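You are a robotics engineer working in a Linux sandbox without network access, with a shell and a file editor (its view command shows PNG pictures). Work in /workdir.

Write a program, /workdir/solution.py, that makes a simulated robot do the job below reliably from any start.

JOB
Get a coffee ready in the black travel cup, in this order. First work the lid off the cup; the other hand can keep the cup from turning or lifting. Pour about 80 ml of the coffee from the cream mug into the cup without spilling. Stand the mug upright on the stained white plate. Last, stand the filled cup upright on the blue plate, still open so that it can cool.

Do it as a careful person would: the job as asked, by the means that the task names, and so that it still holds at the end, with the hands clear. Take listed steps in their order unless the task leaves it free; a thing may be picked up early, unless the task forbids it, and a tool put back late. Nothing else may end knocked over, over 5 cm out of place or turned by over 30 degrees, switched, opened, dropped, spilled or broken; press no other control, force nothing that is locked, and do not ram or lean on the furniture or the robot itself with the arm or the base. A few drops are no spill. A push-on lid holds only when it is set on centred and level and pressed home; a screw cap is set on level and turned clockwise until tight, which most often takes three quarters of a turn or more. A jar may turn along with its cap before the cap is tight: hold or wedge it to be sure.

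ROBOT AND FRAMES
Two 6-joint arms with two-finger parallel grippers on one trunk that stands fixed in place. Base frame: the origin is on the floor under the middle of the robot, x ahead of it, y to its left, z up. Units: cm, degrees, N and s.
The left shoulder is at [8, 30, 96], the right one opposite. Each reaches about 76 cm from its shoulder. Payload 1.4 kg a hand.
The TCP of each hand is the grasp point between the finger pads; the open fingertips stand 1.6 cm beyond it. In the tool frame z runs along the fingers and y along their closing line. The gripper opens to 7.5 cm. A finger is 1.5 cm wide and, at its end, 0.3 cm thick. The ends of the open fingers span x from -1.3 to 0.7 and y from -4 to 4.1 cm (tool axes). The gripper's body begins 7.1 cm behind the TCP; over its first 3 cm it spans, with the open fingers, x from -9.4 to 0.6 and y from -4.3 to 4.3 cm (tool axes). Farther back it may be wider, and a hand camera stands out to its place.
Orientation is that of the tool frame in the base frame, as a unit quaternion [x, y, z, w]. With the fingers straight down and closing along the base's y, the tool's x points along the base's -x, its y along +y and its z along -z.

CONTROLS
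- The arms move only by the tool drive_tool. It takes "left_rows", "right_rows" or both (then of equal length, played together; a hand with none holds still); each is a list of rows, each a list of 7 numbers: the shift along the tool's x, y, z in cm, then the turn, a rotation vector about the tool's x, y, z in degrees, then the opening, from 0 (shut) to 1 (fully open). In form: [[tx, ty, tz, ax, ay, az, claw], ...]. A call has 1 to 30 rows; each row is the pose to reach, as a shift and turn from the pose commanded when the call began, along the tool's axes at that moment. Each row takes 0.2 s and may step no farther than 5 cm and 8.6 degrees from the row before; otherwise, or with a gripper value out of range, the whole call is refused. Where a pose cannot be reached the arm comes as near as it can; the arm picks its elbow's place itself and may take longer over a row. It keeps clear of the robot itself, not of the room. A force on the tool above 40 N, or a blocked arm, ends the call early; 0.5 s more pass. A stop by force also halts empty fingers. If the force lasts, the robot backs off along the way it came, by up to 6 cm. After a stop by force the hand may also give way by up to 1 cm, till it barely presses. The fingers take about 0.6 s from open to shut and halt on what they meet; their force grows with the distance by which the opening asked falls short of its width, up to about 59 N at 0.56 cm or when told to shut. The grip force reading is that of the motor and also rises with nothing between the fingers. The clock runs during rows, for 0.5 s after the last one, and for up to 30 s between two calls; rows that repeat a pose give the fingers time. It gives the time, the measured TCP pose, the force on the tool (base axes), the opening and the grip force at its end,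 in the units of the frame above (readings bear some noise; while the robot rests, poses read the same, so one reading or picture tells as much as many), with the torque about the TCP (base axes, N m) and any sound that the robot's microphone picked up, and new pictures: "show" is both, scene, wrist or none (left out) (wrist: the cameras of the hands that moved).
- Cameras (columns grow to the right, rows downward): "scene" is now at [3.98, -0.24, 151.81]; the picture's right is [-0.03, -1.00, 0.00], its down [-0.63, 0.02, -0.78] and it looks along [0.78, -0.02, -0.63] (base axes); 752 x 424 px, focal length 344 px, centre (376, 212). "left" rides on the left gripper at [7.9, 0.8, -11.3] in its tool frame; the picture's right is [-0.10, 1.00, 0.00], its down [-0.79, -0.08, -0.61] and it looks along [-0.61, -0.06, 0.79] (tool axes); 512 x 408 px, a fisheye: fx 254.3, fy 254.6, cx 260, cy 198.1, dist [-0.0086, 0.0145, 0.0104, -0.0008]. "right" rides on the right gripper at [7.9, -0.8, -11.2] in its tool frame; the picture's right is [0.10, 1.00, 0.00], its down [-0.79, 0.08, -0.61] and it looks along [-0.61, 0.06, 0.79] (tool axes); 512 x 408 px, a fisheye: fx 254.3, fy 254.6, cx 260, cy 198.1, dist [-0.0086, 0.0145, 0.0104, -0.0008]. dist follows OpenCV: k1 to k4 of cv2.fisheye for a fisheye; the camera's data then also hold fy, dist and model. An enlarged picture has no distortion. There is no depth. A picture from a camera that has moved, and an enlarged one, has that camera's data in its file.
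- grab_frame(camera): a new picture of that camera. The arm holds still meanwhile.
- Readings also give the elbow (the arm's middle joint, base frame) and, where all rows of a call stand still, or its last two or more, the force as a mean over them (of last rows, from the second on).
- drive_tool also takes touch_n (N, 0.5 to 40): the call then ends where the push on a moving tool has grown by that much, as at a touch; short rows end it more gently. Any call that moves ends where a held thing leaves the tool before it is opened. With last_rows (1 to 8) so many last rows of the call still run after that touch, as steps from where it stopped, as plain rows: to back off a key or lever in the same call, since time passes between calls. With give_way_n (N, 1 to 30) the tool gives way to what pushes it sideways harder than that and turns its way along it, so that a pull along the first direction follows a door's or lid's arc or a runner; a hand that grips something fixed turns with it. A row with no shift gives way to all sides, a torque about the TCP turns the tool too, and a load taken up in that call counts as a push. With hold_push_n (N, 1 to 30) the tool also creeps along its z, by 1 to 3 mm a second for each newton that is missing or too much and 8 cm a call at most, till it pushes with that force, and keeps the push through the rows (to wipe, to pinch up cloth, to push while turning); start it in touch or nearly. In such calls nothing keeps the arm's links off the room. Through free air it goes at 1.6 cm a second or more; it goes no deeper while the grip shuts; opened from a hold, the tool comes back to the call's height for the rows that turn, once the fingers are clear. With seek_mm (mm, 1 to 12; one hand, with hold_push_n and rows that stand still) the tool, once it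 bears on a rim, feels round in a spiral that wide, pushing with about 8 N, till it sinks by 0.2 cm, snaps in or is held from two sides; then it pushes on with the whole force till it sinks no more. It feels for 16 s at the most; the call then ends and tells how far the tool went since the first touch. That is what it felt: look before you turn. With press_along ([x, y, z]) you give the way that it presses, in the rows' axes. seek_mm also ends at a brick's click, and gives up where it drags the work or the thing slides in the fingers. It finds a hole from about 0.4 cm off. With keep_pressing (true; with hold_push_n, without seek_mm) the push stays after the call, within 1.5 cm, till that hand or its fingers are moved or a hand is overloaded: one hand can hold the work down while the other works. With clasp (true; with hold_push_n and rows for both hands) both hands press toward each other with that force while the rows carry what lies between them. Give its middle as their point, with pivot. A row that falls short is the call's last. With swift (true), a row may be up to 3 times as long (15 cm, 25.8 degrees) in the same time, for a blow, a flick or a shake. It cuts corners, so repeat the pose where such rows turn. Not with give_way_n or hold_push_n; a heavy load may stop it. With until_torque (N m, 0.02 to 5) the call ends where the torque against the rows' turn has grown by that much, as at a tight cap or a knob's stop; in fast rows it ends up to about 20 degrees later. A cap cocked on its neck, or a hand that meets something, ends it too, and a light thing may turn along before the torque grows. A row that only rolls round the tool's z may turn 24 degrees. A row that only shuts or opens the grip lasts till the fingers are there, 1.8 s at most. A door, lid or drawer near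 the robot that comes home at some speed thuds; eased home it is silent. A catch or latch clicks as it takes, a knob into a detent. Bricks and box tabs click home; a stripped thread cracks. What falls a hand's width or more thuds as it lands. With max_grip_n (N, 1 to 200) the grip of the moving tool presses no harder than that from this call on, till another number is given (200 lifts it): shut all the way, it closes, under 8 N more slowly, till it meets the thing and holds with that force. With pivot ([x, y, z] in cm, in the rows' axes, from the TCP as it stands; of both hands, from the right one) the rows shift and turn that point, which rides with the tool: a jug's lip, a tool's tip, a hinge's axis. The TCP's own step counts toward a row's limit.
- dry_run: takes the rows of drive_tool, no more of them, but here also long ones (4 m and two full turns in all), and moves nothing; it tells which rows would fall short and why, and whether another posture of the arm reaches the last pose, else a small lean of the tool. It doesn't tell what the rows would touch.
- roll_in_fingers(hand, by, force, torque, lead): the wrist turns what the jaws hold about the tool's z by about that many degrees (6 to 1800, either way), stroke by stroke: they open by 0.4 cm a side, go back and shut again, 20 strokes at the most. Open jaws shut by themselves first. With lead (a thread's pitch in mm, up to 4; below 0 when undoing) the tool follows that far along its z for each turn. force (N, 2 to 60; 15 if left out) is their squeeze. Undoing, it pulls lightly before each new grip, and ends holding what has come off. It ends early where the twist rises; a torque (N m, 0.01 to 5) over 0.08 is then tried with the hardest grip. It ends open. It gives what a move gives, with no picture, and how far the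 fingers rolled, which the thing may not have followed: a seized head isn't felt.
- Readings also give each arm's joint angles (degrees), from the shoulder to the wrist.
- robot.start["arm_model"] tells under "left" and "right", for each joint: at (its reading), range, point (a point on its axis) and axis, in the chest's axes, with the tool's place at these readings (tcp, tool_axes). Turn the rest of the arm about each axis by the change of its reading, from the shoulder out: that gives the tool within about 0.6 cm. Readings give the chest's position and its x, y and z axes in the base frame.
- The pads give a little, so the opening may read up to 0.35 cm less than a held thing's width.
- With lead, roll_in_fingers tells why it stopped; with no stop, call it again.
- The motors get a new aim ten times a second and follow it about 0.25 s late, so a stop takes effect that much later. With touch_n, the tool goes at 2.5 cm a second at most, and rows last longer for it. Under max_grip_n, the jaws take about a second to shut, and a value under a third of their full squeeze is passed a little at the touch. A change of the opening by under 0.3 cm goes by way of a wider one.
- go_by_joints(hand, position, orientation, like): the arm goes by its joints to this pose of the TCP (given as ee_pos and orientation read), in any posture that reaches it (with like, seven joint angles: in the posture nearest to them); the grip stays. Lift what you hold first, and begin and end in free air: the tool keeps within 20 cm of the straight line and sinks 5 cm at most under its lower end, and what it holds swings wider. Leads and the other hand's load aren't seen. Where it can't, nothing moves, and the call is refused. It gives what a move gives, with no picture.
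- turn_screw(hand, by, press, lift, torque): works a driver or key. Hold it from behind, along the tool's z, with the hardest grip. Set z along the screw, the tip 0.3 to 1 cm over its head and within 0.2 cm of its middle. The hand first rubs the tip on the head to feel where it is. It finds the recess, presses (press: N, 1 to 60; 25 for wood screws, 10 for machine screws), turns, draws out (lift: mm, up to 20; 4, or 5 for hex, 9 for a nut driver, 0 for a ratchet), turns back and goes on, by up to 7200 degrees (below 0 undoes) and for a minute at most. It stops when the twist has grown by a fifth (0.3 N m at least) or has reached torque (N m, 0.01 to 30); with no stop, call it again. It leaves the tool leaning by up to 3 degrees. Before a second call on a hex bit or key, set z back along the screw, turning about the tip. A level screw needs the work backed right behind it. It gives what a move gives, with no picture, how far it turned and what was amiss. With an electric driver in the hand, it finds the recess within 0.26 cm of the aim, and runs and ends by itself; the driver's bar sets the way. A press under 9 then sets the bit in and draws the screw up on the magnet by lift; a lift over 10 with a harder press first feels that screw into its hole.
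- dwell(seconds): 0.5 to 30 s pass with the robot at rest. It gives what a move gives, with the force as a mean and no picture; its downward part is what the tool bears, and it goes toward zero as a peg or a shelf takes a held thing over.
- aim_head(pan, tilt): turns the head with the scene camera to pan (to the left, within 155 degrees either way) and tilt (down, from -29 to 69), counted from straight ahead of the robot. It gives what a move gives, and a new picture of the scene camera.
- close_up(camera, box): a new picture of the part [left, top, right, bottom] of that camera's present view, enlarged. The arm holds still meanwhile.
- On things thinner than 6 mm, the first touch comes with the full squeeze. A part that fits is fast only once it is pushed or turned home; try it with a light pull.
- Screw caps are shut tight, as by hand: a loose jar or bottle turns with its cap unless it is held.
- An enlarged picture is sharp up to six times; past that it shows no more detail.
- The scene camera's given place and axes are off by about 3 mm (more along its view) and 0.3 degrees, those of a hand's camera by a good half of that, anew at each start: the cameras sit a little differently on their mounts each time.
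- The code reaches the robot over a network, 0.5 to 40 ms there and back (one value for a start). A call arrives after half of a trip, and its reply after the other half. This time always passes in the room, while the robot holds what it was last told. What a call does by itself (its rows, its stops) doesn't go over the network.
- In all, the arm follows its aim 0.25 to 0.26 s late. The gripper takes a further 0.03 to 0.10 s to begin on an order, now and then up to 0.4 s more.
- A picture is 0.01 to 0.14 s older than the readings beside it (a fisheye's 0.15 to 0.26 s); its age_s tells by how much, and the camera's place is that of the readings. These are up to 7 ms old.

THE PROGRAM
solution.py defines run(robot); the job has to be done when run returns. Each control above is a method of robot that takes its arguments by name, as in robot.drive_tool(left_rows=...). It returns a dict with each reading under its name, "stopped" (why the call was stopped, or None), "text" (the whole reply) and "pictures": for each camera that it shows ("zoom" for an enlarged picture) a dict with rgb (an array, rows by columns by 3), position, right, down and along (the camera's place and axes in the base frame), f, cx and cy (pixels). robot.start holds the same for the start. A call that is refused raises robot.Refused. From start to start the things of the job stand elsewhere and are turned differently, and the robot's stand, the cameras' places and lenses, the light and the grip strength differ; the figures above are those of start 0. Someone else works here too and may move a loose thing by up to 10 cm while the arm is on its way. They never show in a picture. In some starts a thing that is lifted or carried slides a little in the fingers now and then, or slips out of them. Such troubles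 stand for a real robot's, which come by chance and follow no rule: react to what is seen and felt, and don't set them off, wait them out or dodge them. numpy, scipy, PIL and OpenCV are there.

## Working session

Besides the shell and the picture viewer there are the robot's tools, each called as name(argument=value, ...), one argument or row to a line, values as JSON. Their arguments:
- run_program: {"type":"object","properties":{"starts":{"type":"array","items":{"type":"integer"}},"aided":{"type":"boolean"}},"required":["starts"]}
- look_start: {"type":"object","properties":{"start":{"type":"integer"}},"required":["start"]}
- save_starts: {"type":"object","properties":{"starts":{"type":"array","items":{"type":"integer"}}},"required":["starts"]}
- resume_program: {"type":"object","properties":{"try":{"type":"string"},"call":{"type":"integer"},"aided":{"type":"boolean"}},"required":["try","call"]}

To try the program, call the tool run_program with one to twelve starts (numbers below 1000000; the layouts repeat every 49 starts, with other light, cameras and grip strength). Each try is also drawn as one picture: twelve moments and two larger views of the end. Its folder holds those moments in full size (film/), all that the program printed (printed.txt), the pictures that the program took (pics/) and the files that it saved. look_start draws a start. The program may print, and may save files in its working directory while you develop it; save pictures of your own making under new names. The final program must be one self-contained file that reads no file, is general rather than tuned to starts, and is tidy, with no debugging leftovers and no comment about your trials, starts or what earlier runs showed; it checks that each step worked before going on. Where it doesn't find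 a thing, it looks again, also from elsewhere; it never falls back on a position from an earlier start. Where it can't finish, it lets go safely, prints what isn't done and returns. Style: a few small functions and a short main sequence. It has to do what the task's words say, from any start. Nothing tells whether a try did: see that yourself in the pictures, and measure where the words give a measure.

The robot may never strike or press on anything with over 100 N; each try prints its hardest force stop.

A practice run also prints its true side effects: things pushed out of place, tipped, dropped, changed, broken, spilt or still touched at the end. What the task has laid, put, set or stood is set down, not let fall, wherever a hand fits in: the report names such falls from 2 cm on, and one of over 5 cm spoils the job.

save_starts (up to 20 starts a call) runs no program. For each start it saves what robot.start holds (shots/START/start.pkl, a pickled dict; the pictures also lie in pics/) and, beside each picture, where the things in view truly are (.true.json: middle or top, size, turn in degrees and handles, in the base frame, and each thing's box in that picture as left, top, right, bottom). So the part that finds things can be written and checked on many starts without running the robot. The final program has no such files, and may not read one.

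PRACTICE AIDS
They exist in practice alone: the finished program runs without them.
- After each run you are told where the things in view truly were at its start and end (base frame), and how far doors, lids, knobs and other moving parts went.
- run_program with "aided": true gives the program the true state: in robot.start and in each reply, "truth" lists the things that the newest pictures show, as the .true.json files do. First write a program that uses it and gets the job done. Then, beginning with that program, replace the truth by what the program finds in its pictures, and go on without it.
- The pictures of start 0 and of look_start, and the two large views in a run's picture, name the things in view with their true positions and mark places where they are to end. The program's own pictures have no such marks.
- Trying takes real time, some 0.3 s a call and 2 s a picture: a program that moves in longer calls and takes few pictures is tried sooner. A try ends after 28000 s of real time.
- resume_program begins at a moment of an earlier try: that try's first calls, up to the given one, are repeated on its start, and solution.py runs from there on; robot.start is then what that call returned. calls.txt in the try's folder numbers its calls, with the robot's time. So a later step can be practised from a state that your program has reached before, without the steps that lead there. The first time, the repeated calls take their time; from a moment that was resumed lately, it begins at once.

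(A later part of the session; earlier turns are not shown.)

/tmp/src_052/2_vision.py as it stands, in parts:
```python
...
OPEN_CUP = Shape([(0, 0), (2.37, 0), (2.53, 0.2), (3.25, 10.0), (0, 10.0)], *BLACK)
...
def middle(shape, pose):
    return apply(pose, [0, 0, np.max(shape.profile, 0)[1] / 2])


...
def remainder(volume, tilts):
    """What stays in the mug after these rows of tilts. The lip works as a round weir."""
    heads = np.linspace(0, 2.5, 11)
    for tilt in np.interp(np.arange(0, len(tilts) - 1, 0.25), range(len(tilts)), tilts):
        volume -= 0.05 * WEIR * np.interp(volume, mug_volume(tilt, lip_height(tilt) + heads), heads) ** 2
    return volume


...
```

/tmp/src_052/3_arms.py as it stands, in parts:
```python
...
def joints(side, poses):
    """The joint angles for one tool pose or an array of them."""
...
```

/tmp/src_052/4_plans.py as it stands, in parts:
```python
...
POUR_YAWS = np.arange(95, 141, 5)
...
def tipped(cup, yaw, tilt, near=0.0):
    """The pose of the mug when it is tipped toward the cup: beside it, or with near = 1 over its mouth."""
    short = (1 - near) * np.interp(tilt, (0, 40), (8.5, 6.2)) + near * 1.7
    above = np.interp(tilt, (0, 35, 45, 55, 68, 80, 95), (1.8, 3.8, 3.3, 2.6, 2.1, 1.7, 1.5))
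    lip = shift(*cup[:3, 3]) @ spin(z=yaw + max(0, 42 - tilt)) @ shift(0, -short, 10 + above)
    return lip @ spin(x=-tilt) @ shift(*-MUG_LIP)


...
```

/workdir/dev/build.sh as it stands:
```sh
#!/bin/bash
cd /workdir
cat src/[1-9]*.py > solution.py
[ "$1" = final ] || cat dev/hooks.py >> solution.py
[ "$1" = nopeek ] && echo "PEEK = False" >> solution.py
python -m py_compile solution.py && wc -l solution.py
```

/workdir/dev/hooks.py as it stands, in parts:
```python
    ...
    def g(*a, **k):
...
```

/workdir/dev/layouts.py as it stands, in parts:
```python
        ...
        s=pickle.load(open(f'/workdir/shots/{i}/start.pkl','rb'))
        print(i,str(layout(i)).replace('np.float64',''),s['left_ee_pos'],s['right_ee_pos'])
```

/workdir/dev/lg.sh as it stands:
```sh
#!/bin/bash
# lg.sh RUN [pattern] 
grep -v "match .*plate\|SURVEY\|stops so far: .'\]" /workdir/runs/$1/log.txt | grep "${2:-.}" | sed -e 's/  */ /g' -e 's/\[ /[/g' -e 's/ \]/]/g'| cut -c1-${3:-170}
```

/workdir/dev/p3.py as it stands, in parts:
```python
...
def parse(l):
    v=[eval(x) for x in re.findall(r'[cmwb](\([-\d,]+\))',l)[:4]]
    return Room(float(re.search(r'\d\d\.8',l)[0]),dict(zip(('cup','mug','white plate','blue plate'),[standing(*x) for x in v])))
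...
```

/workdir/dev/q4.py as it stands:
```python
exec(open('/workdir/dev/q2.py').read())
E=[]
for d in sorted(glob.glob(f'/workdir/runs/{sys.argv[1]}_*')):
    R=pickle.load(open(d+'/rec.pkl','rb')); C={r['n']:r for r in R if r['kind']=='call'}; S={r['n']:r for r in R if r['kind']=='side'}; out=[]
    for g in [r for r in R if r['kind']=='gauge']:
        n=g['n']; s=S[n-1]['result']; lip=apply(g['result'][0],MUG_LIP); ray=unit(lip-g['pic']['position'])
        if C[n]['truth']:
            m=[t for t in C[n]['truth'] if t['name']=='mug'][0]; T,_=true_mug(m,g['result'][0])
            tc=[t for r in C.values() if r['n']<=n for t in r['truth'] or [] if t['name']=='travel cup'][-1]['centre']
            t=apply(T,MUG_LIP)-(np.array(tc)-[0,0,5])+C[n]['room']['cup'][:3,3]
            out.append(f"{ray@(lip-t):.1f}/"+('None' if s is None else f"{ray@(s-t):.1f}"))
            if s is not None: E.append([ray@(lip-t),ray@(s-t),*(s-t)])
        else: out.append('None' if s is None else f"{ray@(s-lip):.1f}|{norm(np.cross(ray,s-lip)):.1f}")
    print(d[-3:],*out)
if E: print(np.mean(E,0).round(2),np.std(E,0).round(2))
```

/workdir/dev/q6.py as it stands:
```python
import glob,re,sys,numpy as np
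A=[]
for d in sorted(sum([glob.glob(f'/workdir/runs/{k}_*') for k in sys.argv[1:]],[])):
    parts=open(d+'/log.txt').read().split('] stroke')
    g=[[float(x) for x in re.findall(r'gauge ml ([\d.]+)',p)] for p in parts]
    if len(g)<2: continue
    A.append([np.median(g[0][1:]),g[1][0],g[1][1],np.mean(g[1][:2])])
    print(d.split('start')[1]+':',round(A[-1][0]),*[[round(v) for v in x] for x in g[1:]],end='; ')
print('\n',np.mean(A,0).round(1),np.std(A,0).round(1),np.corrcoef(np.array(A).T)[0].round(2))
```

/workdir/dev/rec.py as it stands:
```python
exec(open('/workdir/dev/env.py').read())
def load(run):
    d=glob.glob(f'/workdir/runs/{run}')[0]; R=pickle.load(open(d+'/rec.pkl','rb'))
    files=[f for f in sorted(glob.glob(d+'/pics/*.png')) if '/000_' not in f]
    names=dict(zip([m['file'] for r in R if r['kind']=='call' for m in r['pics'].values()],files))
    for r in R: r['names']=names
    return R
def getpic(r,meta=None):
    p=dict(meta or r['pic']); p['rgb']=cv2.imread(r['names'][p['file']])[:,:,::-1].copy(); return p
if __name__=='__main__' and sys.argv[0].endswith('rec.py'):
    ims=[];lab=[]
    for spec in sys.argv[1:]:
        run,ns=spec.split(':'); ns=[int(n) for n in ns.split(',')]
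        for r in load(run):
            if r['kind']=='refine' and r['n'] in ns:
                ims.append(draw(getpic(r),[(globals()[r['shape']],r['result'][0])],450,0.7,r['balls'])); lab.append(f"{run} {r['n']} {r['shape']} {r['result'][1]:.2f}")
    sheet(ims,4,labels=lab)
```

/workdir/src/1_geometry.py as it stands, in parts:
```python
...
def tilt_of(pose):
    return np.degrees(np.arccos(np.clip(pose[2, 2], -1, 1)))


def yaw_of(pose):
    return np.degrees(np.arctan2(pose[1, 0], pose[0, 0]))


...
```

View /workdir/pics/m.png

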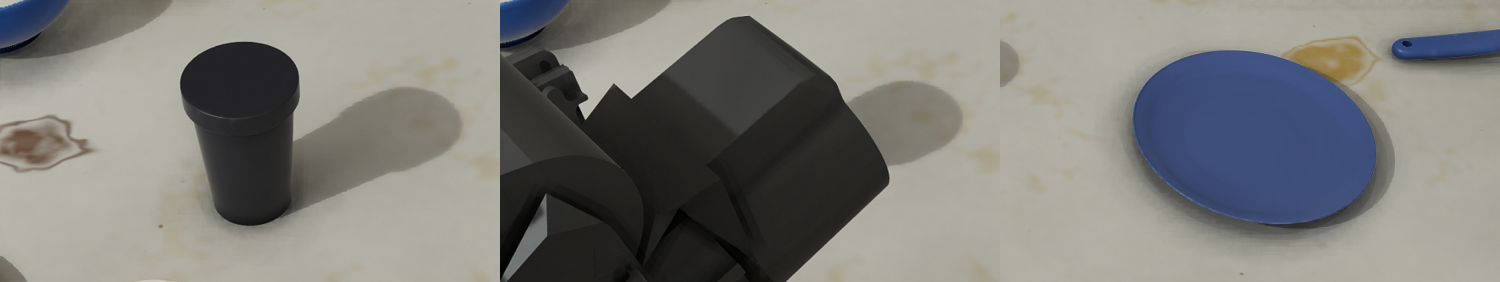

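run_program(
  starts=[164,165,166,167,168,169,170,171,172,173,174,175],
)

```text
start 164: the program ran to its end; ended at 453 s after 296 calls; force stops 0; side effects: none; picture: runs/053_start164/film.png
truly, at the start (base frame, cm): travel cup middle [55.7, 4.2, 96.4], turned -65.0 degrees; mug middle [43.5, 14.5, 96.1], turned 67.0 degrees; side plate middle [53.0, 33.0, 92.4], turned -90.0 degrees; side plate middle [51.6, -27.4, 92.4], turned -103.0 degrees; coffee drawer middle [57.6, -33.5, 75.9], slid to 0.0 (shut 0.0, open 38.0); utensil drawer middle [57.6, 31.5, 75.9], slid to 0.0 (shut 0.0, open 38.0); coffee pod middle [66.5, 40.5, 93.6], turned -90.0 degrees; travel cup lid middle [55.7, 4.2, 101.0], turned -65.0 degrees; coffee pod middle [74.0, 40.5, 93.6], turned -50.0 degrees
truly, at the end (base frame, cm): travel cup middle [50.5, -26.0, 97.0], turned -45.0 degrees; mug middle [51.6, 33.3, 96.8], turned 159.0 degrees; side plate middle [53.0, 33.0, 92.4], turned -90.0 degrees; side plate middle [51.6, -27.4, 92.4], turned -103.0 degrees; travel cup lid middle [45.1, 49.0, 92.1], turned -43.0 degrees
truly, parts that move: coffee drawer slides from 0 (shut) to 380 (open) mm: 0 at the start, 0 to 0 on the way, 0 at the end; utensil drawer slides from 0 (shut) to 380 (open) mm: 0 at the start, 0 to 0 on the way, 0 at the end
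Setback: the mug hangs too loosely in the fingers.
About 73 ml poured.

start 165: the program ran to its end; ended at 349 s after 216 calls; force stops 0; side effects: none; picture: runs/053_start165/film.png
truly, at the start (base frame, cm): travel cup middle [54.0, -2.3, 96.4], turned -22.0 degrees; mug middle [55.7, 11.8, 96.1], turned 20.0 degrees; side plate middle [61.2, 34.2, 92.4], turned 81.0 degrees; side plate middle [70.9, -21.3, 92.4], turned -77.0 degrees; utensil drawer middle [67.6, 31.5, 75.9], slid to 0.0 (shut 0.0, open 38.0); coffee drawer middle [67.6, -33.5, 75.9], slid to 0.0 (shut 0.0, open 38.0); travel cup lid middle [54.0, -2.3, 101.0], turned -22.0 degrees; coffee pod middle [76.5, 40.5, 93.6], turned -90.0 degrees
truly, at the end (base frame, cm): travel cup middle [71.5, -21.1, 97.0], turned -21.0 degrees; mug middle [59.4, 34.9, 96.8], turned 143.0 degrees; side plate middle [61.2, 34.2, 92.4], turned 81.0 degrees; side plate middle [70.9, -21.3, 92.4], turned -77.0 degrees
truly, parts that move: utensil drawer slides from 0 (shut) to 380 (open) mm: 0 at the start, 0 to 0 on the way, 0 at the end; coffee drawer slides from 0 (shut) to 380 (open) mm: 0 at the start, 0 to 0 on the way, 0 at the end
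About 78 ml poured.

start 166: the program ran to its end; ended at 386 s after 240 calls; force stops 0; side effects: none; picture: runs/053_start166/film.png
truly, at the start (base frame, cm): travel cup middle [59.7, -2.6, 96.4], turned -139.0 degrees; mug middle [47.2, 1.3, 96.1], turned -111.0 degrees; side plate middle [49.1, 33.8, 92.4], turned 152.0 degrees; side plate middle [46.0, -27.3, 92.4], turned -71.0 degrees; utensil drawer middle [57.6, 31.5, 75.9], slid to 0.0 (shut 0.0, open 38.0); coffee pod middle [66.5, 40.5, 93.6], turned -90.0 degrees; travel cup lid middle [59.7, -2.6, 101.0], turned -139.0 degrees
truly, at the end (base frame, cm): travel cup middle [46.4, -26.9, 97.0], turned -135.0 degrees; mug middle [47.1, 33.6, 96.8], turned 179.0 degrees; side plate middle [49.1, 33.8, 92.4], turned 152.0 degrees; side plate middle [46.0, -27.3, 92.4], turned -71.0 degrees; travel cup lid middle [42.5, 11.7, 92.1], turned -89.0 degrees
truly, parts that move: utensil drawer slides from 0 (shut) to 380 (open) mm: 0 at the start, 0 to 0 on the way, 0 at the end; coffee drawer slides from 0 (shut) to 380 (open) mm: 0 at the start, 0 to 0 on the way, 0 at the end
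About 85 ml poured.

start 167: the program ran to its end; ended at 417 s after 253 calls; force stops 0; side effects: none; picture: runs/053_start167/film.png
truly, at the start (base frame, cm): travel cup middle [51.7, -10.2, 96.4], turned -178.0 degrees; mug middle [42.0, 4.7, 96.1], turned -77.0 degrees; side plate middle [47.7, 29.0, 92.4], turned -99.0 degrees; side plate middle [52.0, -30.7, 92.4], turned -93.0 degrees; travel cup lid middle [51.7, -10.2, 101.0], turned -178.0 degrees; coffee drawer middle [57.6, -43.5, 75.9], slid to 0.0 (shut 0.0, open 38.0); pod jar lid middle [69.0, 49.0, 102.8], turned -28.0 degrees; pod jar middle [69.0, 49.0, 97.5], turned -28.0 degrees
truly, at the end (base frame, cm): travel cup middle [52.8, -30.1, 97.0], turned -168.0 degrees; mug middle [46.5, 27.7, 96.8], turned -172.0 degrees; side plate middle [47.7, 29.0, 92.4], turned -99.0 degrees; side plate middle [52.0, -30.7, 92.4], turned -93.0 degrees; travel cup lid middle [58.7, 43.0, 92.1], turned -103.0 degrees; pod jar lid middle [69.0, 49.0, 102.8], turned -28.0 degrees
truly, parts that move: coffee drawer slides from 0 (shut) to 380 (open) mm: 0 at the start, 0 to 0 on the way, 0 at the end; utensil drawer slides from 0 (shut) to 380 (open) mm: 0 at the start, 0 to 0 on the way, 0 at the end
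About 86 ml poured.

start 168: the program ran to its end; ended at 404 s after 253 calls; force stops 0; side effects: none; picture: runs/053_start168/film.png
truly, at the start (base frame, cm): travel cup middle [49.7, -18.8, 96.4], turned 146.0 degrees; mug middle [52.1, -4.2, 96.1], turned -34.0 degrees; side plate middle [51.6, 16.0, 92.4], turned -84.0 degrees; side plate middle [50.6, -39.7, 92.4], turned -25.0 degrees; travel cup lid middle [49.7, -18.8, 101.0], turned 146.0 degrees; utensil drawer middle [57.6, 16.5, 75.9], slid to 0.0 (shut 0.0, open 38.0); coffee drawer middle [57.6, -48.5, 75.9], slid to 0.0 (shut 0.0, open 38.0); coffee pod middle [66.5, 25.5, 93.6], turned -90.0 degrees; pod jar middle [69.0, 44.0, 97.5], turned -28.0 degrees; food can middle [73.0, 34.0, 96.8], turned -90.0 degrees; pod jar lid middle [69.0, 44.0, 102.8], turned -28.0 degrees; coffee pod middle [74.0, 25.5, 93.6], turned -50.0 degrees; can lid middle [73.0, 34.0, 102.4], turned -90.0 degrees
truly, at the end (base frame, cm): travel cup middle [51.7, -39.6, 97.0], turned 140.0 degrees; mug middle [51.4, 18.1, 96.8], turned 129.0 degrees; side plate middle [51.6, 16.0, 92.4], turned -84.0 degrees; side plate middle [50.6, -39.7, 92.4], turned -25.0 degrees
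truly, parts that move: utensil drawer slides from 0 (shut) to 380 (open) mm: 0 at the start, 0 to 0 on the way, 0 at the end; coffee drawer slides from 0 (shut) to 380 (open) mm: 0 at the start, 0 to 0 on the way, 0 at the end
About 79 ml poured.

start 169: the program ran to its end; ended at 419 s after 264 calls; force stops 0; side effects: none; picture: runs/053_start169/film.png
truly, at the start (base frame, cm): travel cup middle [57.3, -16.2, 96.4], turned -174.0 degrees; mug middle [60.1, 14.3, 96.1], turned 28.0 degrees; side plate middle [55.1, 33.8, 92.4], turned 1.0 degrees; side plate middle [55.3, -32.2, 92.4], turned -90.0 degrees; travel cup lid middle [57.3, -16.2, 101.0], turned -174.0 degrees; utensil drawer middle [67.6, 21.5, 75.9], slid to 0.0 (shut 0.0, open 38.0); coffee drawer middle [67.6, -43.5, 75.9], slid to 0.0 (shut 0.0, open 38.0)
truly, at the end (base frame, cm): travel cup middle [55.3, -30.9, 97.0], turned -172.0 degrees; mug middle [54.6, 35.4, 96.8], turned 137.0 degrees; side plate middle [55.1, 33.8, 92.4], turned 1.0 degrees; side plate middle [55.3, -32.2, 92.4], turned -90.0 degrees; travel cup lid middle [52.8, 50.9, 92.1], turned -138.0 degrees
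truly, parts that move: utensil drawer slides from 0 (shut) to 380 (open) mm: 0 at the start, 0 to 0 on the way, 0 at the end; coffee drawer slides from 0 (shut) to 380 (open) mm: 0 at the start, 0 to 0 on the way, 0 at the end
About 76 ml poured.

start 170: the program ran to its end; ended at 410 s after 260 calls; force stops 0; side effects: none; picture: runs/053_start170/film.png
truly, at the start (base frame, cm): travel cup middle [63.3, -18.1, 96.4], turned 143.0 degrees; mug middle [61.2, 1.5, 96.1], turned -174.0 degrees; side plate middle [52.1, 19.7, 92.4], turned -177.0 degrees; side plate middle [61.9, -38.9, 92.4], turned -15.0 degrees; utensil drawer middle [57.6, 16.5, 75.9], slid to 0.0 (shut 0.0, open 38.0); coffee drawer middle [57.6, -48.5, 75.9], slid to 0.0 (shut 0.0, open 38.0); coffee pod middle [66.5, 25.5, 93.6], turned -90.0 degrees; travel cup lid middle [63.3, -18.1, 101.0], turned 143.0 degrees; pod jar middle [69.0, 44.0, 97.5], turned -28.0 degrees; food can middle [73.0, 34.0, 96.8], turned -90.0 degrees; pod jar lid middle [69.0, 44.0, 102.8], turned -28.0 degrees; coffee pod middle [74.0, 25.5, 93.6], turned -50.0 degrees; can lid middle [73.0, 34.0, 102.4], turned -90.0 degrees
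truly, at the end (base frame, cm): travel cup middle [63.0, -38.4, 97.0], turned 141.0 degrees; mug middle [50.5, 19.0, 96.8], turned -158.0 degrees; side plate middle [52.1, 19.7, 92.4], turned -177.0 degrees; side plate middle [61.9, -38.9, 92.4], turned -15.0 degrees
truly, parts that move: utensil drawer slides from 0 (shut) to 380 (open) mm: 0 at the start, 0 to 0 on the way, 0 at the end; coffee drawer slides from 0 (shut) to 380 (open) mm: 0 at the start, 0 to 0 on the way, 0 at the end
About 85 ml poured.

start 171: the program ran to its end; ended at 328 s after 215 calls; force stops 0; side effects: none; picture: runs/053_start171/film.png
truly, at the start (base frame, cm): travel cup middle [64.5, -3.8, 96.4], turned -18.0 degrees; mug middle [46.1, 3.6, 96.1], turned 131.0 degrees; side plate middle [49.7, 31.0, 92.4], turned 77.0 degrees; side plate middle [63.2, -27.0, 92.4], turned 165.0 degrees; utensil drawer middle [57.6, 26.5, 75.9], slid to 0.0 (shut 0.0, open 38.0); coffee drawer middle [57.6, -38.5, 75.9], slid to 0.0 (shut 0.0, open 38.0); coffee pod middle [66.5, 35.5, 93.6], turned -90.0 degrees; coffee pod middle [74.0, 35.5, 93.6], turned -50.0 degrees; travel cup lid middle [64.5, -3.8, 101.0], turned -18.0 degrees
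truly, at the end (base frame, cm): travel cup middle [64.0, -26.6, 97.0], turned -30.0 degrees; mug middle [48.8, 31.5, 96.8], turned 131.0 degrees; side plate middle [49.7, 31.0, 92.4], turned 77.0 degrees; side plate middle [63.2, -27.0, 92.4], turned 165.0 degrees; travel cup lid middle [42.0, 13.9, 92.1], turned -41.0 degrees
truly, parts that move: utensil drawer slides from 0 (shut) to 380 (open) mm: 0 at the start, 0 to 0 on the way, 0 at the end; coffee drawer slides from 0 (shut) to 380 (open) mm: 0 at the start, 0 to 0 on the way, 0 at the end
About 83 ml poured.

start 172: the program ran to its end; ended at 504 s after 325 calls; force stops 0; side effects: none; picture: runs/053_start172/film.png
truly, at the start (base frame, cm): travel cup middle [50.5, -15.0, 96.4], turned -117.0 degrees; mug middle [46.7, -1.9, 96.1], turned -136.0 degrees; side plate middle [46.0, 22.0, 92.4], turned 83.0 degrees; side plate middle [49.2, -36.9, 92.4], turned 90.0 degrees; travel cup lid middle [50.5, -15.0, 101.0], turned -117.0 degrees; utensil drawer middle [57.6, 21.5, 75.9], slid to 0.0 (shut 0.0, open 38.0); coffee drawer middle [57.6, -43.5, 75.9], slid to 0.0 (shut 0.0, open 38.0); coffee pod middle [66.5, 30.5, 93.6], turned -90.0 degrees; pod jar middle [69.0, 49.0, 97.5], turned -28.0 degrees; pod jar lid middle [69.0, 49.0, 102.8], turned -28.0 degrees; food can middle [73.0, 39.0, 96.8], turned -90.0 degrees
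truly, at the end (base frame, cm): travel cup middle [49.6, -37.0, 97.0], turned -116.0 degrees; mug middle [45.9, 21.3, 96.8], turned -179.0 degrees; side plate middle [46.0, 22.0, 92.4], turned 83.0 degrees; side plate middle [49.2, -36.9, 92.4], turned 90.0 degrees; travel cup lid middle [54.4, 38.3, 92.1], turned -76.0 degrees; pod jar lid middle [69.0, 49.0, 102.8], turned -28.0 degrees
truly, parts that move: utensil drawer slides from 0 (shut) to 380 (open) mm: 0 at the start, 0 to 0 on the way, 0 at the end; coffee drawer slides from 0 (shut) to 380 (open) mm: 0 at the start, 0 to 0 on the way, 0 at the end
Setback: the mug hangs too loosely in the fingers.
About 79 ml poured.

start 173: the program ran to its end; ended at 394 s after 249 calls; force stops 0; side effects: none; picture: runs/053_start173/film.png
truly, at the start (base frame, cm): travel cup middle [63.4, -12.6, 96.4], turned -79.0 degrees; mug middle [43.9, 2.9, 96.1], turned -124.0 degrees; side plate middle [45.5, 27.0, 92.4], turned -89.0 degrees; side plate middle [49.3, -33.7, 92.4], turned -177.0 degrees; coffee drawer middle [57.6, -43.5, 75.9], slid to 0.0 (shut 0.0, open 38.0); travel cup lid middle [63.4, -12.6, 101.0], turned -79.0 degrees
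truly, at the end (base frame, cm): travel cup middle [50.2, -35.1, 97.0], turned -75.0 degrees; mug middle [44.7, 26.8, 96.8], turned -170.0 degrees; side plate middle [45.5, 27.0, 92.4], turned -89.0 degrees; side plate middle [49.3, -33.7, 92.4], turned -177.0 degrees
truly, parts that move: coffee drawer slides from 0 (shut) to 380 (open) mm: 0 at the start, 0 to 0 on the way, 0 at the end; utensil drawer slides from 0 (shut) to 380 (open) mm: 0 at the start, 0 to 0 on the way, 0 at the end
About 81 ml poured.

start 174: the program ran to its end; ended at 398 s after 255 calls; force stops 0; side effects: none; picture: runs/053_start174/film.png
truly, at the start (base frame, cm): travel cup middle [62.2, 1.4, 96.4], turned 93.0 degrees; mug middle [58.4, 14.7, 96.1], turned -1.0 degrees; side plate middle [48.3, 36.2, 92.4], turned 147.0 degrees; side plate middle [56.3, -21.4, 92.4], turned -145.0 degrees; coffee drawer middle [57.6, -33.5, 75.9], slid to 0.0 (shut 0.0, open 38.0); utensil drawer middle [57.6, 31.5, 75.9], slid to 0.0 (shut 0.0, open 38.0); coffee pod middle [66.5, 40.5, 93.6], turned -90.0 degrees; travel cup lid middle [62.2, 1.4, 101.0], turned 93.0 degrees
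truly, at the end (base frame, cm): travel cup middle [57.2, -21.6, 97.0], turned 98.0 degrees; mug middle [46.9, 38.0, 96.8], turned 132.0 degrees; side plate middle [48.3, 36.2, 92.4], turned 147.0 degrees; side plate middle [56.3, -21.4, 92.4], turned -145.0 degrees; travel cup lid middle [42.4, -14.3, 92.1], turned 106.0 degrees
truly, parts that move: coffee drawer slides from 0 (shut) to 380 (open) mm: 0 at the start, 0 to 0 on the way, 0 at the end; utensil drawer slides from 0 (shut) to 380 (open) mm: 0 at the start, 0 to 0 on the way, 0 at the end
About 85 ml poured.

start 175: the program ran to its end; ended at 355 s after 222 calls; force stops 0; side effects: none; picture: runs/053_start175/film.png
truly, at the start (base frame, cm): travel cup middle [50.2, -2.5, 96.4], turned -141.0 degrees; mug middle [53.2, 11.0, 96.1], turned -4.0 degrees; side plate middle [57.1, 39.0, 92.4], turned -101.0 degrees; side plate middle [57.6, -27.7, 92.4], turned -30.0 degrees; travel cup lid middle [50.2, -2.5, 101.0], turned -141.0 degrees; utensil drawer middle [67.6, 31.5, 75.9], slid to 0.0 (shut 0.0, open 38.0); coffee drawer middle [67.6, -33.5, 75.9], slid to 0.0 (shut 0.0, open 38.0)
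truly, at the end (base frame, cm): travel cup middle [58.1, -28.3, 97.0], turned -142.0 degrees; mug middle [56.2, 39.7, 96.8], turned 141.0 degrees; side plate middle [57.1, 39.0, 92.4], turned -101.0 degrees; side plate middle [57.6, -27.7, 92.4], turned -30.0 degrees; travel cup lid middle [53.0, 55.4, 92.1], turned -79.0 degrees
truly, parts that move: utensil drawer slides from 0 (shut) to 380 (open) mm: 0 at the start, 0 to 0 on the way, 0 at the end; coffee drawer slides from 0 (shut) to 380 (open) mm: 0 at the start, 0 to 0 on the way, 0 at the end
About 86 ml poured.
```

```bash
cd /workdir; python dev/q6.py 052 053; python dev/q4.py 052 053 | tail -8
```

```text
148: 120 [46, 47]; 149: 121 [35, 36]; 150: 123 [42, 42]; 151: 123 [40, 41]; 152: 121 [38, 38]; 153: 121 [34, 34]; 155: 123 [44, 44]; 156: 122 [37, 38]; 158: 126 [44, 45]; 159: 121 [36, 37]; 160: 122 [39, 38]; 163: 121 [39, 39]; 164: 121 [48, 48]; 165: 121 [44, 44]; 166: 122 [36, 36]; 167: 121 [34, 35]; 168: 119 [40, 40]; 169: 124 [47, 48]; 170: 121 [36, 36]; 171: 122 [39, 38]; 172: 125 [46, 46]; 173: 120 [39, 36]; 174: 124 [40, 38]; 175: 124 [38, 37]; 
 [122.   40.   40.1  40. ] [1.6 4.1 4.2 4.2] [1.   0.31 0.3  0.31]
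152 -0.3|0.5 0.4|0.3 0.3|0.4 -0.1|0.3 0.3|0.2 0.5|0.2
153 -0.6|0.7 -0.3|0.1 -0.2|0.1 0.2|0.1 0.0|0.6 -0.2|0.6
155 0.7|1.0 0.1|0.7 0.3|0.1 0.3|0.1 0.0|0.1 -0.2|0.1
156 0.1|0.2 0.1|0.1 -0.3|0.4 0.3|0.6 0.3|0.3 -0.0|1.1 -0.6|1.1 0.1|1.0
158 0.6|0.0 0.5|0.5 0.1|0.6 0.9|0.3 0.4|0.6 0.5|1.3 1.3|1.4
159 -0.3|0.3 -0.1|0.5 0.3|1.4 0.6|1.3 -0.9|1.3 0.7|1.3
160 0.2|0.4 0.4|0.2 0.2|0.7 0.0|0.7 0.3|0.7 0.6|0.7
163 0.8|1.2 0.5|1.0 0.5|1.0 0.9|0.9 0.4|1.1 0.5|1.0
```

```bash
cd /workdir && cat dev/q8.py; echo ----; cat dev/q4.py; echo ----; cat dev/env.py
```

```text
exec(open('/workdir/dev/rec.py').read())
import re,types
X=[]
for d in sorted(sum([glob.glob(f'/workdir/runs/{k}_*') for k in sys.argv[1:]],[])):
    log=open(d+'/log.txt').read(); s=re.findall(r'\[(\d+)\] stroke \[ *(\S+) +(\S+) +(\S+) *\] peak (\S+)',log)
    if not s: continue
    n,ready,vol,por,peak=map(float,s[0]); n=int(n)
    R=pickle.load(open(d+'/rec.pkl','rb')); C={r['n']:r for r in R if r['kind']=='call'}
    G=[r for r in R if r['kind']=='gauge']; g0=[g for g in G if g['n']<=n][-1]; g1=[g for g in G if g['n']>n][:2]
    sent=[]; rig=types.SimpleNamespace(now=C[n]['now'],drive=lambda **k: sent.append(k['left_rows']))
    arm=Arm(rig,'left',1)
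    for k,v in C[n]['arms']['left'].items(): k=='pose' or setattr(arm,k,v)
    arm.push=SINKING; arm.weight_at=apply(arm.load,[0,0,4]); lag=arm.lag
    yaw=min(POUR_YAWS,key=lambda y:abs(y-yaw_of(g0['expected'])))
    rise=np.linspace(ready,peak,1+int(np.ceil((peak-ready)/7.8))); tilts=np.r_[rise,rise[::-1]]
    ramp = [(ready, near) for near in (0.06, 0.2, 0.4, 0.6, 0.8, 0.94, 1)]
    aims=[arm.aim_for(tipped(C[n]['room']['cup'],yaw,*row)@arm.grasp) for row in ramp+[(t,1) for t in tilts]][7:]
    steps=[norm(turn_of(inv(a)@b)) for a,b in zip(aims,aims[1:])]
    WEIR=100; left=np.mean([g['result'][1] for g in g1]); e=left-remainder(120,tilts)
    after=np.mean([tilt_of(g['result'][0])-tilt_of(C[g['n']]['arms']['left']['pose']@inv(arm.grasp)) for g in g1])
    rl=tilt_of(C[n]['arms']['left']['pose']@inv(arm.grasp))-tilt_of(C[n]['arms']['left']['goal']@inv(arm.grasp))
    X.append([e,steps[0],steps[5],C[n+1]['t']-C[n]['t'],after,rl,tilt_of(g1[0]['result'][0])-59,*lag])
    print(d[-3:],peak,f'{e:.1f}',np.round(steps,1)[[0,1,3,5,6]],round(X[-1][3],1),np.round(X[-1][4:7],1))
X=np.array(X); print(X.mean(0).round(1),X.std(0).round(1),np.corrcoef(X.T)[0].round(2))
----
exec(open('/workdir/dev/q2.py').read())
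E=[]
for d in sorted(glob.glob(f'/workdir/runs/{sys.argv[1]}_*')):
    R=pickle.load(open(d+'/rec.pkl','rb')); C={r['n']:r for r in R if r['kind']=='call'}; S={r['n']:r for r in R if r['kind']=='side'}; out=[]
    for g in [r for r in R if r['kind']=='gauge']:
        n=g['n']; s=S[n-1]['result']; lip=apply(g['result'][0],MUG_LIP); ray=unit(lip-g['pic']['position'])
        if C[n]['truth']:
            m=[t for t in C[n]['truth'] if t['name']=='mug'][0]; T,_=true_mug(m,g['result'][0])
            tc=[t for r in C.values() if r['n']<=n for t in r['truth'] or [] if t['name']=='travel cup'][-1]['centre']
            t=apply(T,MUG_LIP)-(np.array(tc)-[0,0,5])+C[n]['room']['cup'][:3,3]
            out.append(f"{ray@(lip-t):.1f}/"+('None' if s is None else f"{ray@(s-t):.1f}"))
            if s is not None: E.append([ray@(lip-t),ray@(s-t),*(s-t)])
        else: out.append('None' if s is None else f"{ray@(s-lip):.1f}|{norm(np.cross(ray,s-lip)):.1f}")
    print(d[-3:],*out)
if E: print(np.mean(E,0).round(2),np.std(E,0).round(2))
----
import glob,sys,time,os
for f in sorted(glob.glob('/workdir/src/[1-9]*.py'))+['/workdir/dev/draw.py']: exec(compile(open(f).read(),f,'exec'))
def true_poses(T):
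    out={}
    for t in T:
        c=t['centre']
        if t['name']=='mug': out['mug']=shift(*c)@spin(z=t['yaw'])@spin(x=-t['tilt'])@shift(-1.8,0,-4.73)
        if t['name']=='travel cup': out['cup']=shift(c[0],c[1],c[2]-5)
        if t['name']=='travel cup lid': out['lid']=shift(c[0],c[1],c[2]-0.7)
        if t['name']=='side plate': out['white plate' if c[1]>0 else 'blue plate']=standing(*c[:2])
    return out
def surveys(): return [(f.split('/')[-2],pickle.load(open(f,'rb'))) for f in sorted(glob.glob('/workdir/runs/*/survey.pkl'))]
```

```bash
cd /workdir && cat > dev/q9.py <<'E'
exec(open('/workdir/dev/rec.py').read())
import re
rows=[]
for d in sorted(sum([glob.glob(f'/workdir/runs/{k}_*') for k in sys.argv[1:]],[])):
    log=open(d+'/log.txt').read(); s=re.findall(r'\[(\d+)\] stroke \[ *(\S+) +(\S+) +(\S+) *\] peak (\S+)',log)
    if not s: continue
    n,ready,vol,por,peak=map(float,s[0]); n=int(n)
    R=pickle.load(open(d+'/rec.pkl','rb')); C={r['n']:r for r in R if r['kind']=='call'}
    H={r['n']:r['result'] for r in R if r['kind']=='hang'}
    G=[r for r in R if r['kind']=='gauge']; G0=[g for g in G if g['n']<=n]; G1=[g for g in G if g['n']>n][:2]
    A=C[n]['arms']['left']; grasp=A['grasp']; cup=C[n]['room']['cup']
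    yaw=min(POUR_YAWS,key=lambda y:abs(y-yaw_of(G0[-1]['expected'])))
    rise=np.linspace(ready,peak,1+int(np.ceil((peak-ready)/7.8))); tilts=np.r_[rise,rise[::-1]]
    left=np.mean([g['result'][1] for g in G1]); e=left-remainder(120,tilts)
    def read(g): return tilt_of(C[g['n']]['arms']['left']['pose']@inv(grasp))
    def hid(g): return tilt_of(g['result'][0])-read(g)
    def side(g):
        k=g['n']-1; fits=[r for r in R if r['kind']=='refine' and r['n']==k and r['shape']=='OPEN_CUP']
        seen=max(fits,key=lambda r:r['result'][1]-0.02*norm(middle(OPEN_CUP,r['result'][0])-middle(OPEN_CUP,cup)))['result'][0]
        if H[k] is None: return np.nan,np.nan
        P=C[k]['arms']['left']['pose']
        return tilt_of(cup@inv(seen)@P@H[k])-read(g),tilt_of(P@H[k])-read(g)
    q0,q1,q2=[joints(1,tipped(cup,yaw,*a)@grasp) for a in ((ready,0),(ready,1),(peak,1))]
    f=dict(e=e,left=left,vol=vol,peak=peak,yaw=yaw,cx=cup[0,3],cy=cup[1,3],h38=hid(G0[0]),h48=hid(G0[1]),h52=hid(G0[-2]),after=np.mean([hid(g) for g in G1]),
           s=np.nanmean([side(g)[0] for g in G0[1:]]),sl=side(G0[-1])[0],hang=np.nanmean([side(g)[1] for g in G0[1:]]),
           dhang=np.nanmean([side(g)[1] for g in G1])-np.nanmean([side(g)[1] for g in G0[2:]]),
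           tot=tilt_of(A['pose']@inv(grasp))-tilt_of(A['pose']@A['load']),lag=read(G0[-1])-tilt_of(A['goal']@inv(grasp)),last=tilt_of(G0[-1]['result'][0]),lastvol=G0[-1]['result'][1],
           dt=C[n+1]['t']-C[n]['t'],ng=len(G0),alag=np.mean([read(g)-tilt_of(C[g['n']]['arms']['left']['goal']@inv(grasp)) for g in G1]),
           **{f'q{i}':v for i,v in enumerate(q2)},**{f'dq{i}':v for i,v in enumerate(q2-q0)})
    rows.append((d[-12:],f))
pickle.dump(rows,open('/tmp/q9.pkl','wb'))
e=np.array([f['e'] for _,f in rows])
for k in rows[0][1]:
    x=np.array([f[k] for _,f in rows],float); ok=np.isfinite(x)
    print(k,round(x[ok].mean(),1),round(x[ok].std(),2),'r',round(np.corrcoef(e[ok],x[ok])[0,1],2),end=' | ')
E
python dev/q9.py 047 050 052 053
```

```text
e -1.6 3.51 r 1.0 | left 41.5 3.99 r 0.85 | vol 121.9 1.71 r -0.06 | peak 82.5 0.53 r 0.05 | yaw 102.8 6.34 r 0.03 | cx 46.1 4.3 r 0.33 | cy -5.7 5.53 r -0.15 | h38 0.3 1.09 r -0.63 | h48 -0.0 0.47 r -0.48 | h52 -0.0 0.37 r -0.28 | after 1.0 0.64 r -0.48 | s -0.1 1.08 r -0.4 | sl -0.2 1.02 r -0.37 | hang 1.6 3.02 r -0.4 | dhang -0.1 0.43 r -0.16 | tot -1.5 3.3 r 0.22 | lag -0.0 0.63 r -0.49 | last 51.7 1.6 r 0.18 | lastvol 123.2 4.7 r 0.26 | dt 6.9 0.15 r -0.05 | ng 4.4 0.67 r 0.32 | alag -0.1 0.51 r -0.5 | q0 -32.4 6.71 r 0.22 | q1 11.9 10.68 r 0.38 | q2 122.1 13.39 r -0.36 | q3 -40.3 5.78 r 0.23 | q4 -9.2 9.39 r -0.37 | q5 85.4 1.89 r -0.5 | dq0 -7.9 1.54 r 0.5 | dq1 -8.8 1.92 r -0.28 | dq2 27.6 3.32 r 0.04 | dq3 -37.1 4.46 r 0.3 | dq4 12.0 2.1 r -0.36 | dq5 18.5 2.14 r 0.23 | 
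```

```bash
cd /workdir && cat > dev/q10.py <<'E'
import pickle,numpy as np,itertools
rows=pickle.load(open('/tmp/q9.pkl','rb'))
F={k:np.array([f[k] for _,f in rows],float) for k in rows[0][1]}
for k in F: F[k]=np.where(np.isfinite(F[k]),F[k],np.nanmean(F[k]))
F['hm']=(F['h38']+F['h48']+F['h52'])/4
F['hm+lag']=F['hm']+F['lag']
e=F['e']
def cv(ks):
    X=np.c_[np.ones(len(e)),*[F[k] for k in ks]]; Hh=X@np.linalg.pinv(X); r=(e-Hh@e)/(1-np.diag(Hh))
    return r.std(),np.linalg.lstsq(X,e,rcond=None)[0].round(2)
for ks in (['hm'],['h38'],['lag'],['hm+lag'],['hm','lag'],['h38','lag'],['hm','lag','s'],['h38','lag','s'],['h38','lag','hang'],['h38','h48','h52','lag'],['h38','lag','dq0'],['after','alag'],['h38','lag','vol']): print(ks,*cv(ks))
pre=[k for k in F if k not in('e','left','after','alag','dhang','dt')]
for n in (2,3):
    print(sorted((round(cv(ks)[0],2),ks) for ks in itertools.combinations(pre,n))[:6])
E
python dev/q10.py | sed 's/np.float64//g'
```

```text
['hm'] 2.7654916866151016 [-1.28 -5.81]
['h38'] 2.8923441750642738 [-1.03 -2.05]
['lag'] 3.1805697721761446 [-1.67 -2.73]
['hm+lag'] 3.0584018342340125 [-1.54 -2.68]
['hm', 'lag'] 2.8883888046835042 [-1.39 -4.84 -1.6 ]
['h38', 'lag'] 3.6084422586898808 [-1.16 -1.7  -1.06]
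['hm', 'lag', 's'] 2.832412761693315 [-1.53 -3.87 -1.83 -0.63]
['h38', 'lag', 's'] 3.391323814469033 [-1.41 -1.22 -1.54 -0.83]
['h38', 'lag', 'hang'] 3.5353644622487854 [-0.86 -1.21 -1.54 -0.28]
['h38', 'h48', 'h52', 'lag'] 3.2410798349609173 [-1.45 -0.91 -2.37 -0.32 -1.85]
['h38', 'lag', 'dq0'] 3.323501034213456 [ 3.94 -1.5  -0.67  0.65]
['after', 'alag'] 2.5007381849715205 [ 1.13 -3.04 -3.87]
['h38', 'lag', 'vol'] 3.65545291426137 [ 3.6  -1.69 -1.07 -0.04]
[((2.57), ('q2', 'hm+lag')), ((2.6), ('q5', 'hm+lag')), ((2.62), ('q1', 'hm+lag')), ((2.64), ('dq0', 'hm')), ((2.64), ('h38', 'q1')), ((2.65), ('h38', 'q5'))]
[((2.36), ('last', 'q2', 'hm+lag')), ((2.36), ('q1', 'q5', 'hm+lag')), ((2.39), ('q2', 'q5', 'hm+lag')), ((2.4), ('tot', 'q1', 'hm+lag')), ((2.41), ('last', 'q1', 'hm+lag')), ((2.42), ('q5', 'dq3', 'hm+lag'))]
```

```bash
cd /workdir && cat >> dev/q10.py <<'E'
print()
for t in (1,0.5,0.4,0.33,0.25):
    c=F['h38']*(1-t)**3+F['h48']*t*(1-t)**2+F['h52']*t*(1-t)
    print(t,(e+4*c).std().round(2),(F['left']+4*c).std().round(2),(F['left']+4*c).min().round(),(F['left']+4*c).max().round(),(4*c).mean().round(1))
for i in np.argsort(e)[[0,1,2,3,4,5,-6,-5,-4,-3,-2,-1]]: print(rows[i][0],{k:round(float(F[k][i]),1) for k in ('e','vol','h38','h48','h52','s','lag','last','ng','after','alag','q1')})
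print(np.sort(F['lag']).round(1))
E
python dev/q10.py | sed 's/np.float64//g' | tail -22
```

```text
1 3.51 3.99 34.0 48.0 0.0
0.5 3.03 3.59 35.0 48.0 0.1
0.4 2.85 3.47 35.0 48.0 0.2
0.33 2.74 3.4 35.0 48.0 0.3
0.25 2.65 3.38 35.0 48.0 0.4
047_start118 {'e': -8.5, 'vol': 123.6, 'h38': 1.9, 'h48': 0.2, 'h52': 0.4, 's': 0.2, 'lag': 0.0, 'last': 46.3, 'ng': 4.0, 'after': 0.8, 'alag': 0.3, 'q1': 0.2}
052_start153 {'e': -7.0, 'vol': 120.8, 'h38': 0.9, 'h48': 0.5, 'h52': 0.5, 's': 0.8, 'lag': 0.4, 'last': 51.9, 'ng': 4.0, 'after': 2.0, 'alag': 0.3, 'q1': -7.3}
047_start126 {'e': -6.4, 'vol': 122.6, 'h38': 0.5, 'h48': -0.1, 'h52': -0.6, 's': 0.8, 'lag': 0.2, 'last': 52.8, 'ng': 4.0, 'after': 1.7, 'alag': -0.0, 'q1': 13.7}
053_start167 {'e': -6.4, 'vol': 121.4, 'h38': 2.1, 'h48': 0.3, 'h52': 0.1, 's': -0.2, 'lag': 0.0, 'last': 46.7, 'ng': 4.0, 'after': 0.9, 'alag': 0.2, 'q1': -1.0}
052_start156 {'e': -5.5, 'vol': 122.1, 'h38': -0.6, 'h48': -0.8, 'h52': -0.2, 's': -1.0, 'lag': -0.1, 'last': 52.0, 'ng': 6.0, 'after': 1.0, 'alag': -0.3, 'q1': 3.0}
052_start149 {'e': -5.4, 'vol': 121.1, 'h38': -0.2, 'h48': -0.2, 'h52': -0.4, 's': -0.5, 'lag': 0.4, 'last': 52.8, 'ng': 4.0, 'after': 1.9, 'alag': 0.5, 'q1': 7.9}
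050_start136 {'e': 2.7, 'vol': 122.7, 'h38': -0.5, 'h48': -0.4, 'h52': -0.3, 's': -0.9, 'lag': -0.2, 'last': 52.2, 'ng': 4.0, 'after': 0.5, 'alag': -0.2, 'q1': 20.5}
047_start124 {'e': 3.4, 'vol': 120.9, 'h38': -0.4, 'h48': -0.9, 'h52': -0.4, 's': -1.2, 'lag': 0.1, 'last': 52.5, 'ng': 6.0, 'after': -0.3, 'alag': -0.3, 'q1': 12.2}
053_start169 {'e': 4.6, 'vol': 123.6, 'h38': -0.6, 'h48': -0.8, 'h52': -0.3, 's': -3.4, 'lag': -0.8, 'last': 51.5, 'ng': 6.0, 'after': 0.5, 'alag': -0.1, 'q1': 22.0}
050_start147 {'e': 5.1, 'vol': 119.5, 'h38': -2.0, 'h48': -1.9, 'h52': -1.5, 's': -1.8, 'lag': 1.0, 'last': 54.5, 'ng': 4.0, 'after': -0.5, 'alag': 0.5, 'q1': 32.8}
052_start148 {'e': 5.4, 'vol': 119.8, 'h38': -0.3, 'h48': -0.1, 'h52': 0.4, 's': -0.8, 'lag': -0.7, 'last': 51.0, 'ng': 5.0, 'after': 0.8, 'alag': -0.4, 'q1': 25.9}
053_start164 {'e': 7.1, 'vol': 121.2, 'h38': -5.2, 'h48': 0.0, 'h52': 0.2, 's': -0.3, 'lag': -3.4, 'last': 48.5, 'ng': 6.0, 'after': 1.7, 'alag': -2.7, 'q1': 1.9}
[-3.4 -0.8 -0.7 -0.7 -0.5 -0.5 -0.5 -0.4 -0.4 -0.3 -0.2 -0.2 -0.2 -0.2
 -0.2 -0.1 -0.1 -0.1 -0.1 -0.  -0.  -0.   0.   0.   0.   0.   0.1  0.1
  0.1  0.1  0.1  0.2  0.2  0.2  0.2  0.3  0.3  0.3  0.4  0.4  0.4  0.5
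  0.5  0.6  0.9  1.   1. ]
```

```bash
cd /workdir && for r in 047_start118 053_start167 053_start164; do echo $r; dev/lg.sh $r 'gauge\|stroke\|note\|SETB' 150; done
```

```text
047_start118
[97] note ['heard: pop']
[150] gauge ml 88.3 tilt 38 30.5 lip d [-1.28 0.5 -0.39] turn [7.5 0.8 -0.] true tilt 0
[151] note ['stopped in row 11 (left hand): the arm was blocked; the commanded pose is now the measured one']
[156] gauge ml 116.6 tilt 43 41.2 lip d [-0.46 -0.18 -0.55] turn [1.7 0.1 0.] true tilt 0
[161] gauge ml 123.6 tilt 52 52.3 lip d [-0.17 0.06 -0.67] turn [-0.3 -1.8 -0.] true tilt 0
[162] note ['stopped in row 5 (left hand): the arm was blocked; the commanded pose is now the measured one']
[167] gauge ml 124.7 tilt 47 46.3 lip d [0.21 -0.08 0.06] turn [0.4 0.9 -0.] true tilt 0
[168] stroke [52. 123.6 80.] peak 81.5
[174] gauge ml 38.2 tilt 59 60.3 lip d [-0.53 0.02 -0.15] turn [-1.3 -1.2 0.] true tilt 0
[179] gauge ml 38.8 tilt 59 58.8 lip d [-0.38 -0.09 0.43] turn [0.2 -0.2 0.] true tilt 0
053_start167
[103] note ['heard: pop']
[158] gauge ml 82.3 tilt 38 31.3 lip d [-0.75 -0.08 0.07] turn [6.7 0.5 0.] true tilt 0
[159] note ['stopped in row 11 (left hand): the arm was blocked; the commanded pose is now the measured one']
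[164] gauge ml 114.6 tilt 42 40.7 lip d [-0.77 -0.02 -0.04] turn [1.8 -0.2 -0.] true tilt 0
[165] note ['stopped in row 11 (left hand): the arm was blocked; the commanded pose is now the measured one']
[170] gauge ml 127.8 tilt 47 46.5 lip d [-0.36 -0.08 -0.11] turn [0.3 -0.2 0.] true tilt 0
[171] note ['stopped in row 10 (left hand): the arm was blocked; the commanded pose is now the measured one']
[176] gauge ml 121.4 tilt 47 46.7 lip d [-0.13 -0.03 0.05] turn [0.1 0. -0.] true tilt 0
[177] stroke [52. 121.4 80.] peak 83.0
[183] gauge ml 34.2 tilt 59 60.0 lip d [-0.86 0.05 -0.23] turn [-1. -1.3 -0.] true tilt 0
[188] gauge ml 35.2 tilt 59 59.1 lip d [0.05 0.05 0.37] turn [-0.1 0.1 -0.] true tilt 0
053_start164
[109] note ['heard: pop']
[160] gauge ml 58.8 tilt 38 40.8 lip d [-0.02 -1.18 -1.63] turn [1.7 -20.2 0.] true tilt 0
[165] gauge ml 114.9 tilt 48 45.6 lip d [1.76 -0.05 -0.92] turn [3.6 -11.9 0.] true tilt 0
[170] gauge ml 123.8 tilt 52 49.1 lip d [-0.16 0.16 -0.2] turn [2.9 -1.1 -0.] true tilt 0
[175] gauge ml 117.8 tilt 52 49.2 lip d [-0.56 0.03 -0.05] turn [2.8 -0.4 0.] true tilt 0
[180] gauge ml 121.2 tilt 52 48.8 lip d [-0.61 0.01 -0.4] turn [3.2 -0.4 0.] true tilt 0
[185] gauge ml 123.0 tilt 52 48.5 lip d [-0.45 0.01 -0.28] turn [3.5 -0.6 0.] true tilt 0
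[186] stroke [52. 121.2 80.] peak 83.0
[192] gauge ml 48.2 tilt 59 58.2 lip d [-0.4 0.3 -0.19] turn [0.8 -0.8 -0.] true tilt 0
[197] gauge ml 48.1 tilt 59 55.9 lip d [-0.36 0.08 -0.27] turn [3.1 -0.8 0.] true tilt 0
```

```bash
cd /workdir && for d in runs/053_* runs/052_*; do echo -n "${d: -3} "; grep match $d/log.txt | head -4 | sed -e 's/.*(\([^,]*,[^,]*\),.*/\1/' | tr '\n' ' '; echo; done
```

```text
164 51.4,-27.6 53.2,32.7 55.5,3.9 42.7,12.6 
165 70.4,-22.1 61.0,33.4 53.4,-3.0 53.6,10.4 
166 45.6,-27.1 48.5,33.9 59.2,-2.4 47.1,3.2 
167 51.7,-31.3 47.8,28.2 51.3,-10.8 41.5,5.7 
168 50.2,-39.4 50.9,16.3 48.7,-18.2 49.8,-2.8 
169 55.0,-32.0 55.2,34.0 56.7,-16.0 58.5,13.7 
170 62.3,-38.7 52.0,19.8 63.0,-17.7 63.2,1.9 
171 63.2,-27.2 49.6,30.7 63.9,-4.0 47.1,2.0 
172 48.3,-37.1 45.4,21.6 49.7,-15.3 47.3,-0.9 
173 49.8,-33.5 45.9,27.1 63.5,-12.3 45.1,4.5 
174 56.8,-21.1 48.4,36.3 62.1,1.7 56.7,14.9 
175 57.6,-27.7 57.0,38.9 49.8,-2.5 51.2,11.1 
148 46.0,-42.7 49.7,32.9 61.1,-15.1 51.8,6.6 
149 42.1,-27.9 42.2,46.3 59.5,-2.0 36.6,20.3 
150 44.6,-35.9 48.9,34.3 63.3,-13.5 49.8,8.5 
151 53.6,-31.6 49.7,34.5 55.9,-7.5 49.3,8.6 
152 46.7,-39.4 49.0,30.7 44.6,-1.2 57.0,13.0 
153 52.0,-22.1 49.5,37.9 62.7,5.8 47.3,13.0 
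155 51.1,-30.6 49.8,33.0 60.8,3.5 45.9,9.8 
156 44.3,-26.9 48.5,34.4 58.5,1.0 40.8,9.1 
158 57.4,-25.0 46.7,31.4 60.6,8.1 41.7,11.5 
159 62.2,-20.0 57.7,38.7 50.6,2.0 66.5,12.2 
160 54.6,-19.1 48.3,41.7 48.0,-1.2 50.4,13.6 
163 57.0,-34.4 46.3,31.0 52.1,-15.3 48.1,3.2 
```

```bash
cd /workdir && dev/build.sh final && awk 'length>120' solution.py | wc -l && grep -n "truth\|open(\|pickle\|while \|start [0-9]" solution.py; python - <<'E'
import ast,re,collections
src=open('/workdir/solution.py').read(); t=ast.parse(src)
names=[n.name for n in ast.walk(t) if isinstance(n,(ast.FunctionDef,ast.ClassDef))]+[x.id for n in t.body if isinstance(n,ast.Assign) for g in n.targets for x in ast.walk(g) if isinstance(x,ast.Name)]
print('unused',[n for n in names if len(re.findall(r'\b'+n+r'\b',src))<2])
print(sorted(((n.end_lineno-n.lineno+1,n.name) for n in ast.walk(t) if isinstance(n,ast.FunctionDef)),reverse=True)[:5])
E
tail -5 solution.py; cp solution.py /tmp/final_054.py
```

```text
1336 solution.py
0
544:        """Pass through the goals, one a row, while the weight that the arm allows for changes to the given one.
unused []
[(28, 'pull_apart'), (25, 'take'), (24, 'contour'), (23, 'pour'), (23, 'gauge')]
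            steps[0].do(rig)
        except (Setback, ValueError, cv2.error) as setback:
            print(f'Setback: {setback}.')
            setbacks[str(setback)] += 1
    print(f'About {rig.poured:.0f} ml poured.', *[f'Not done: {step.words}.' for step in steps])
```

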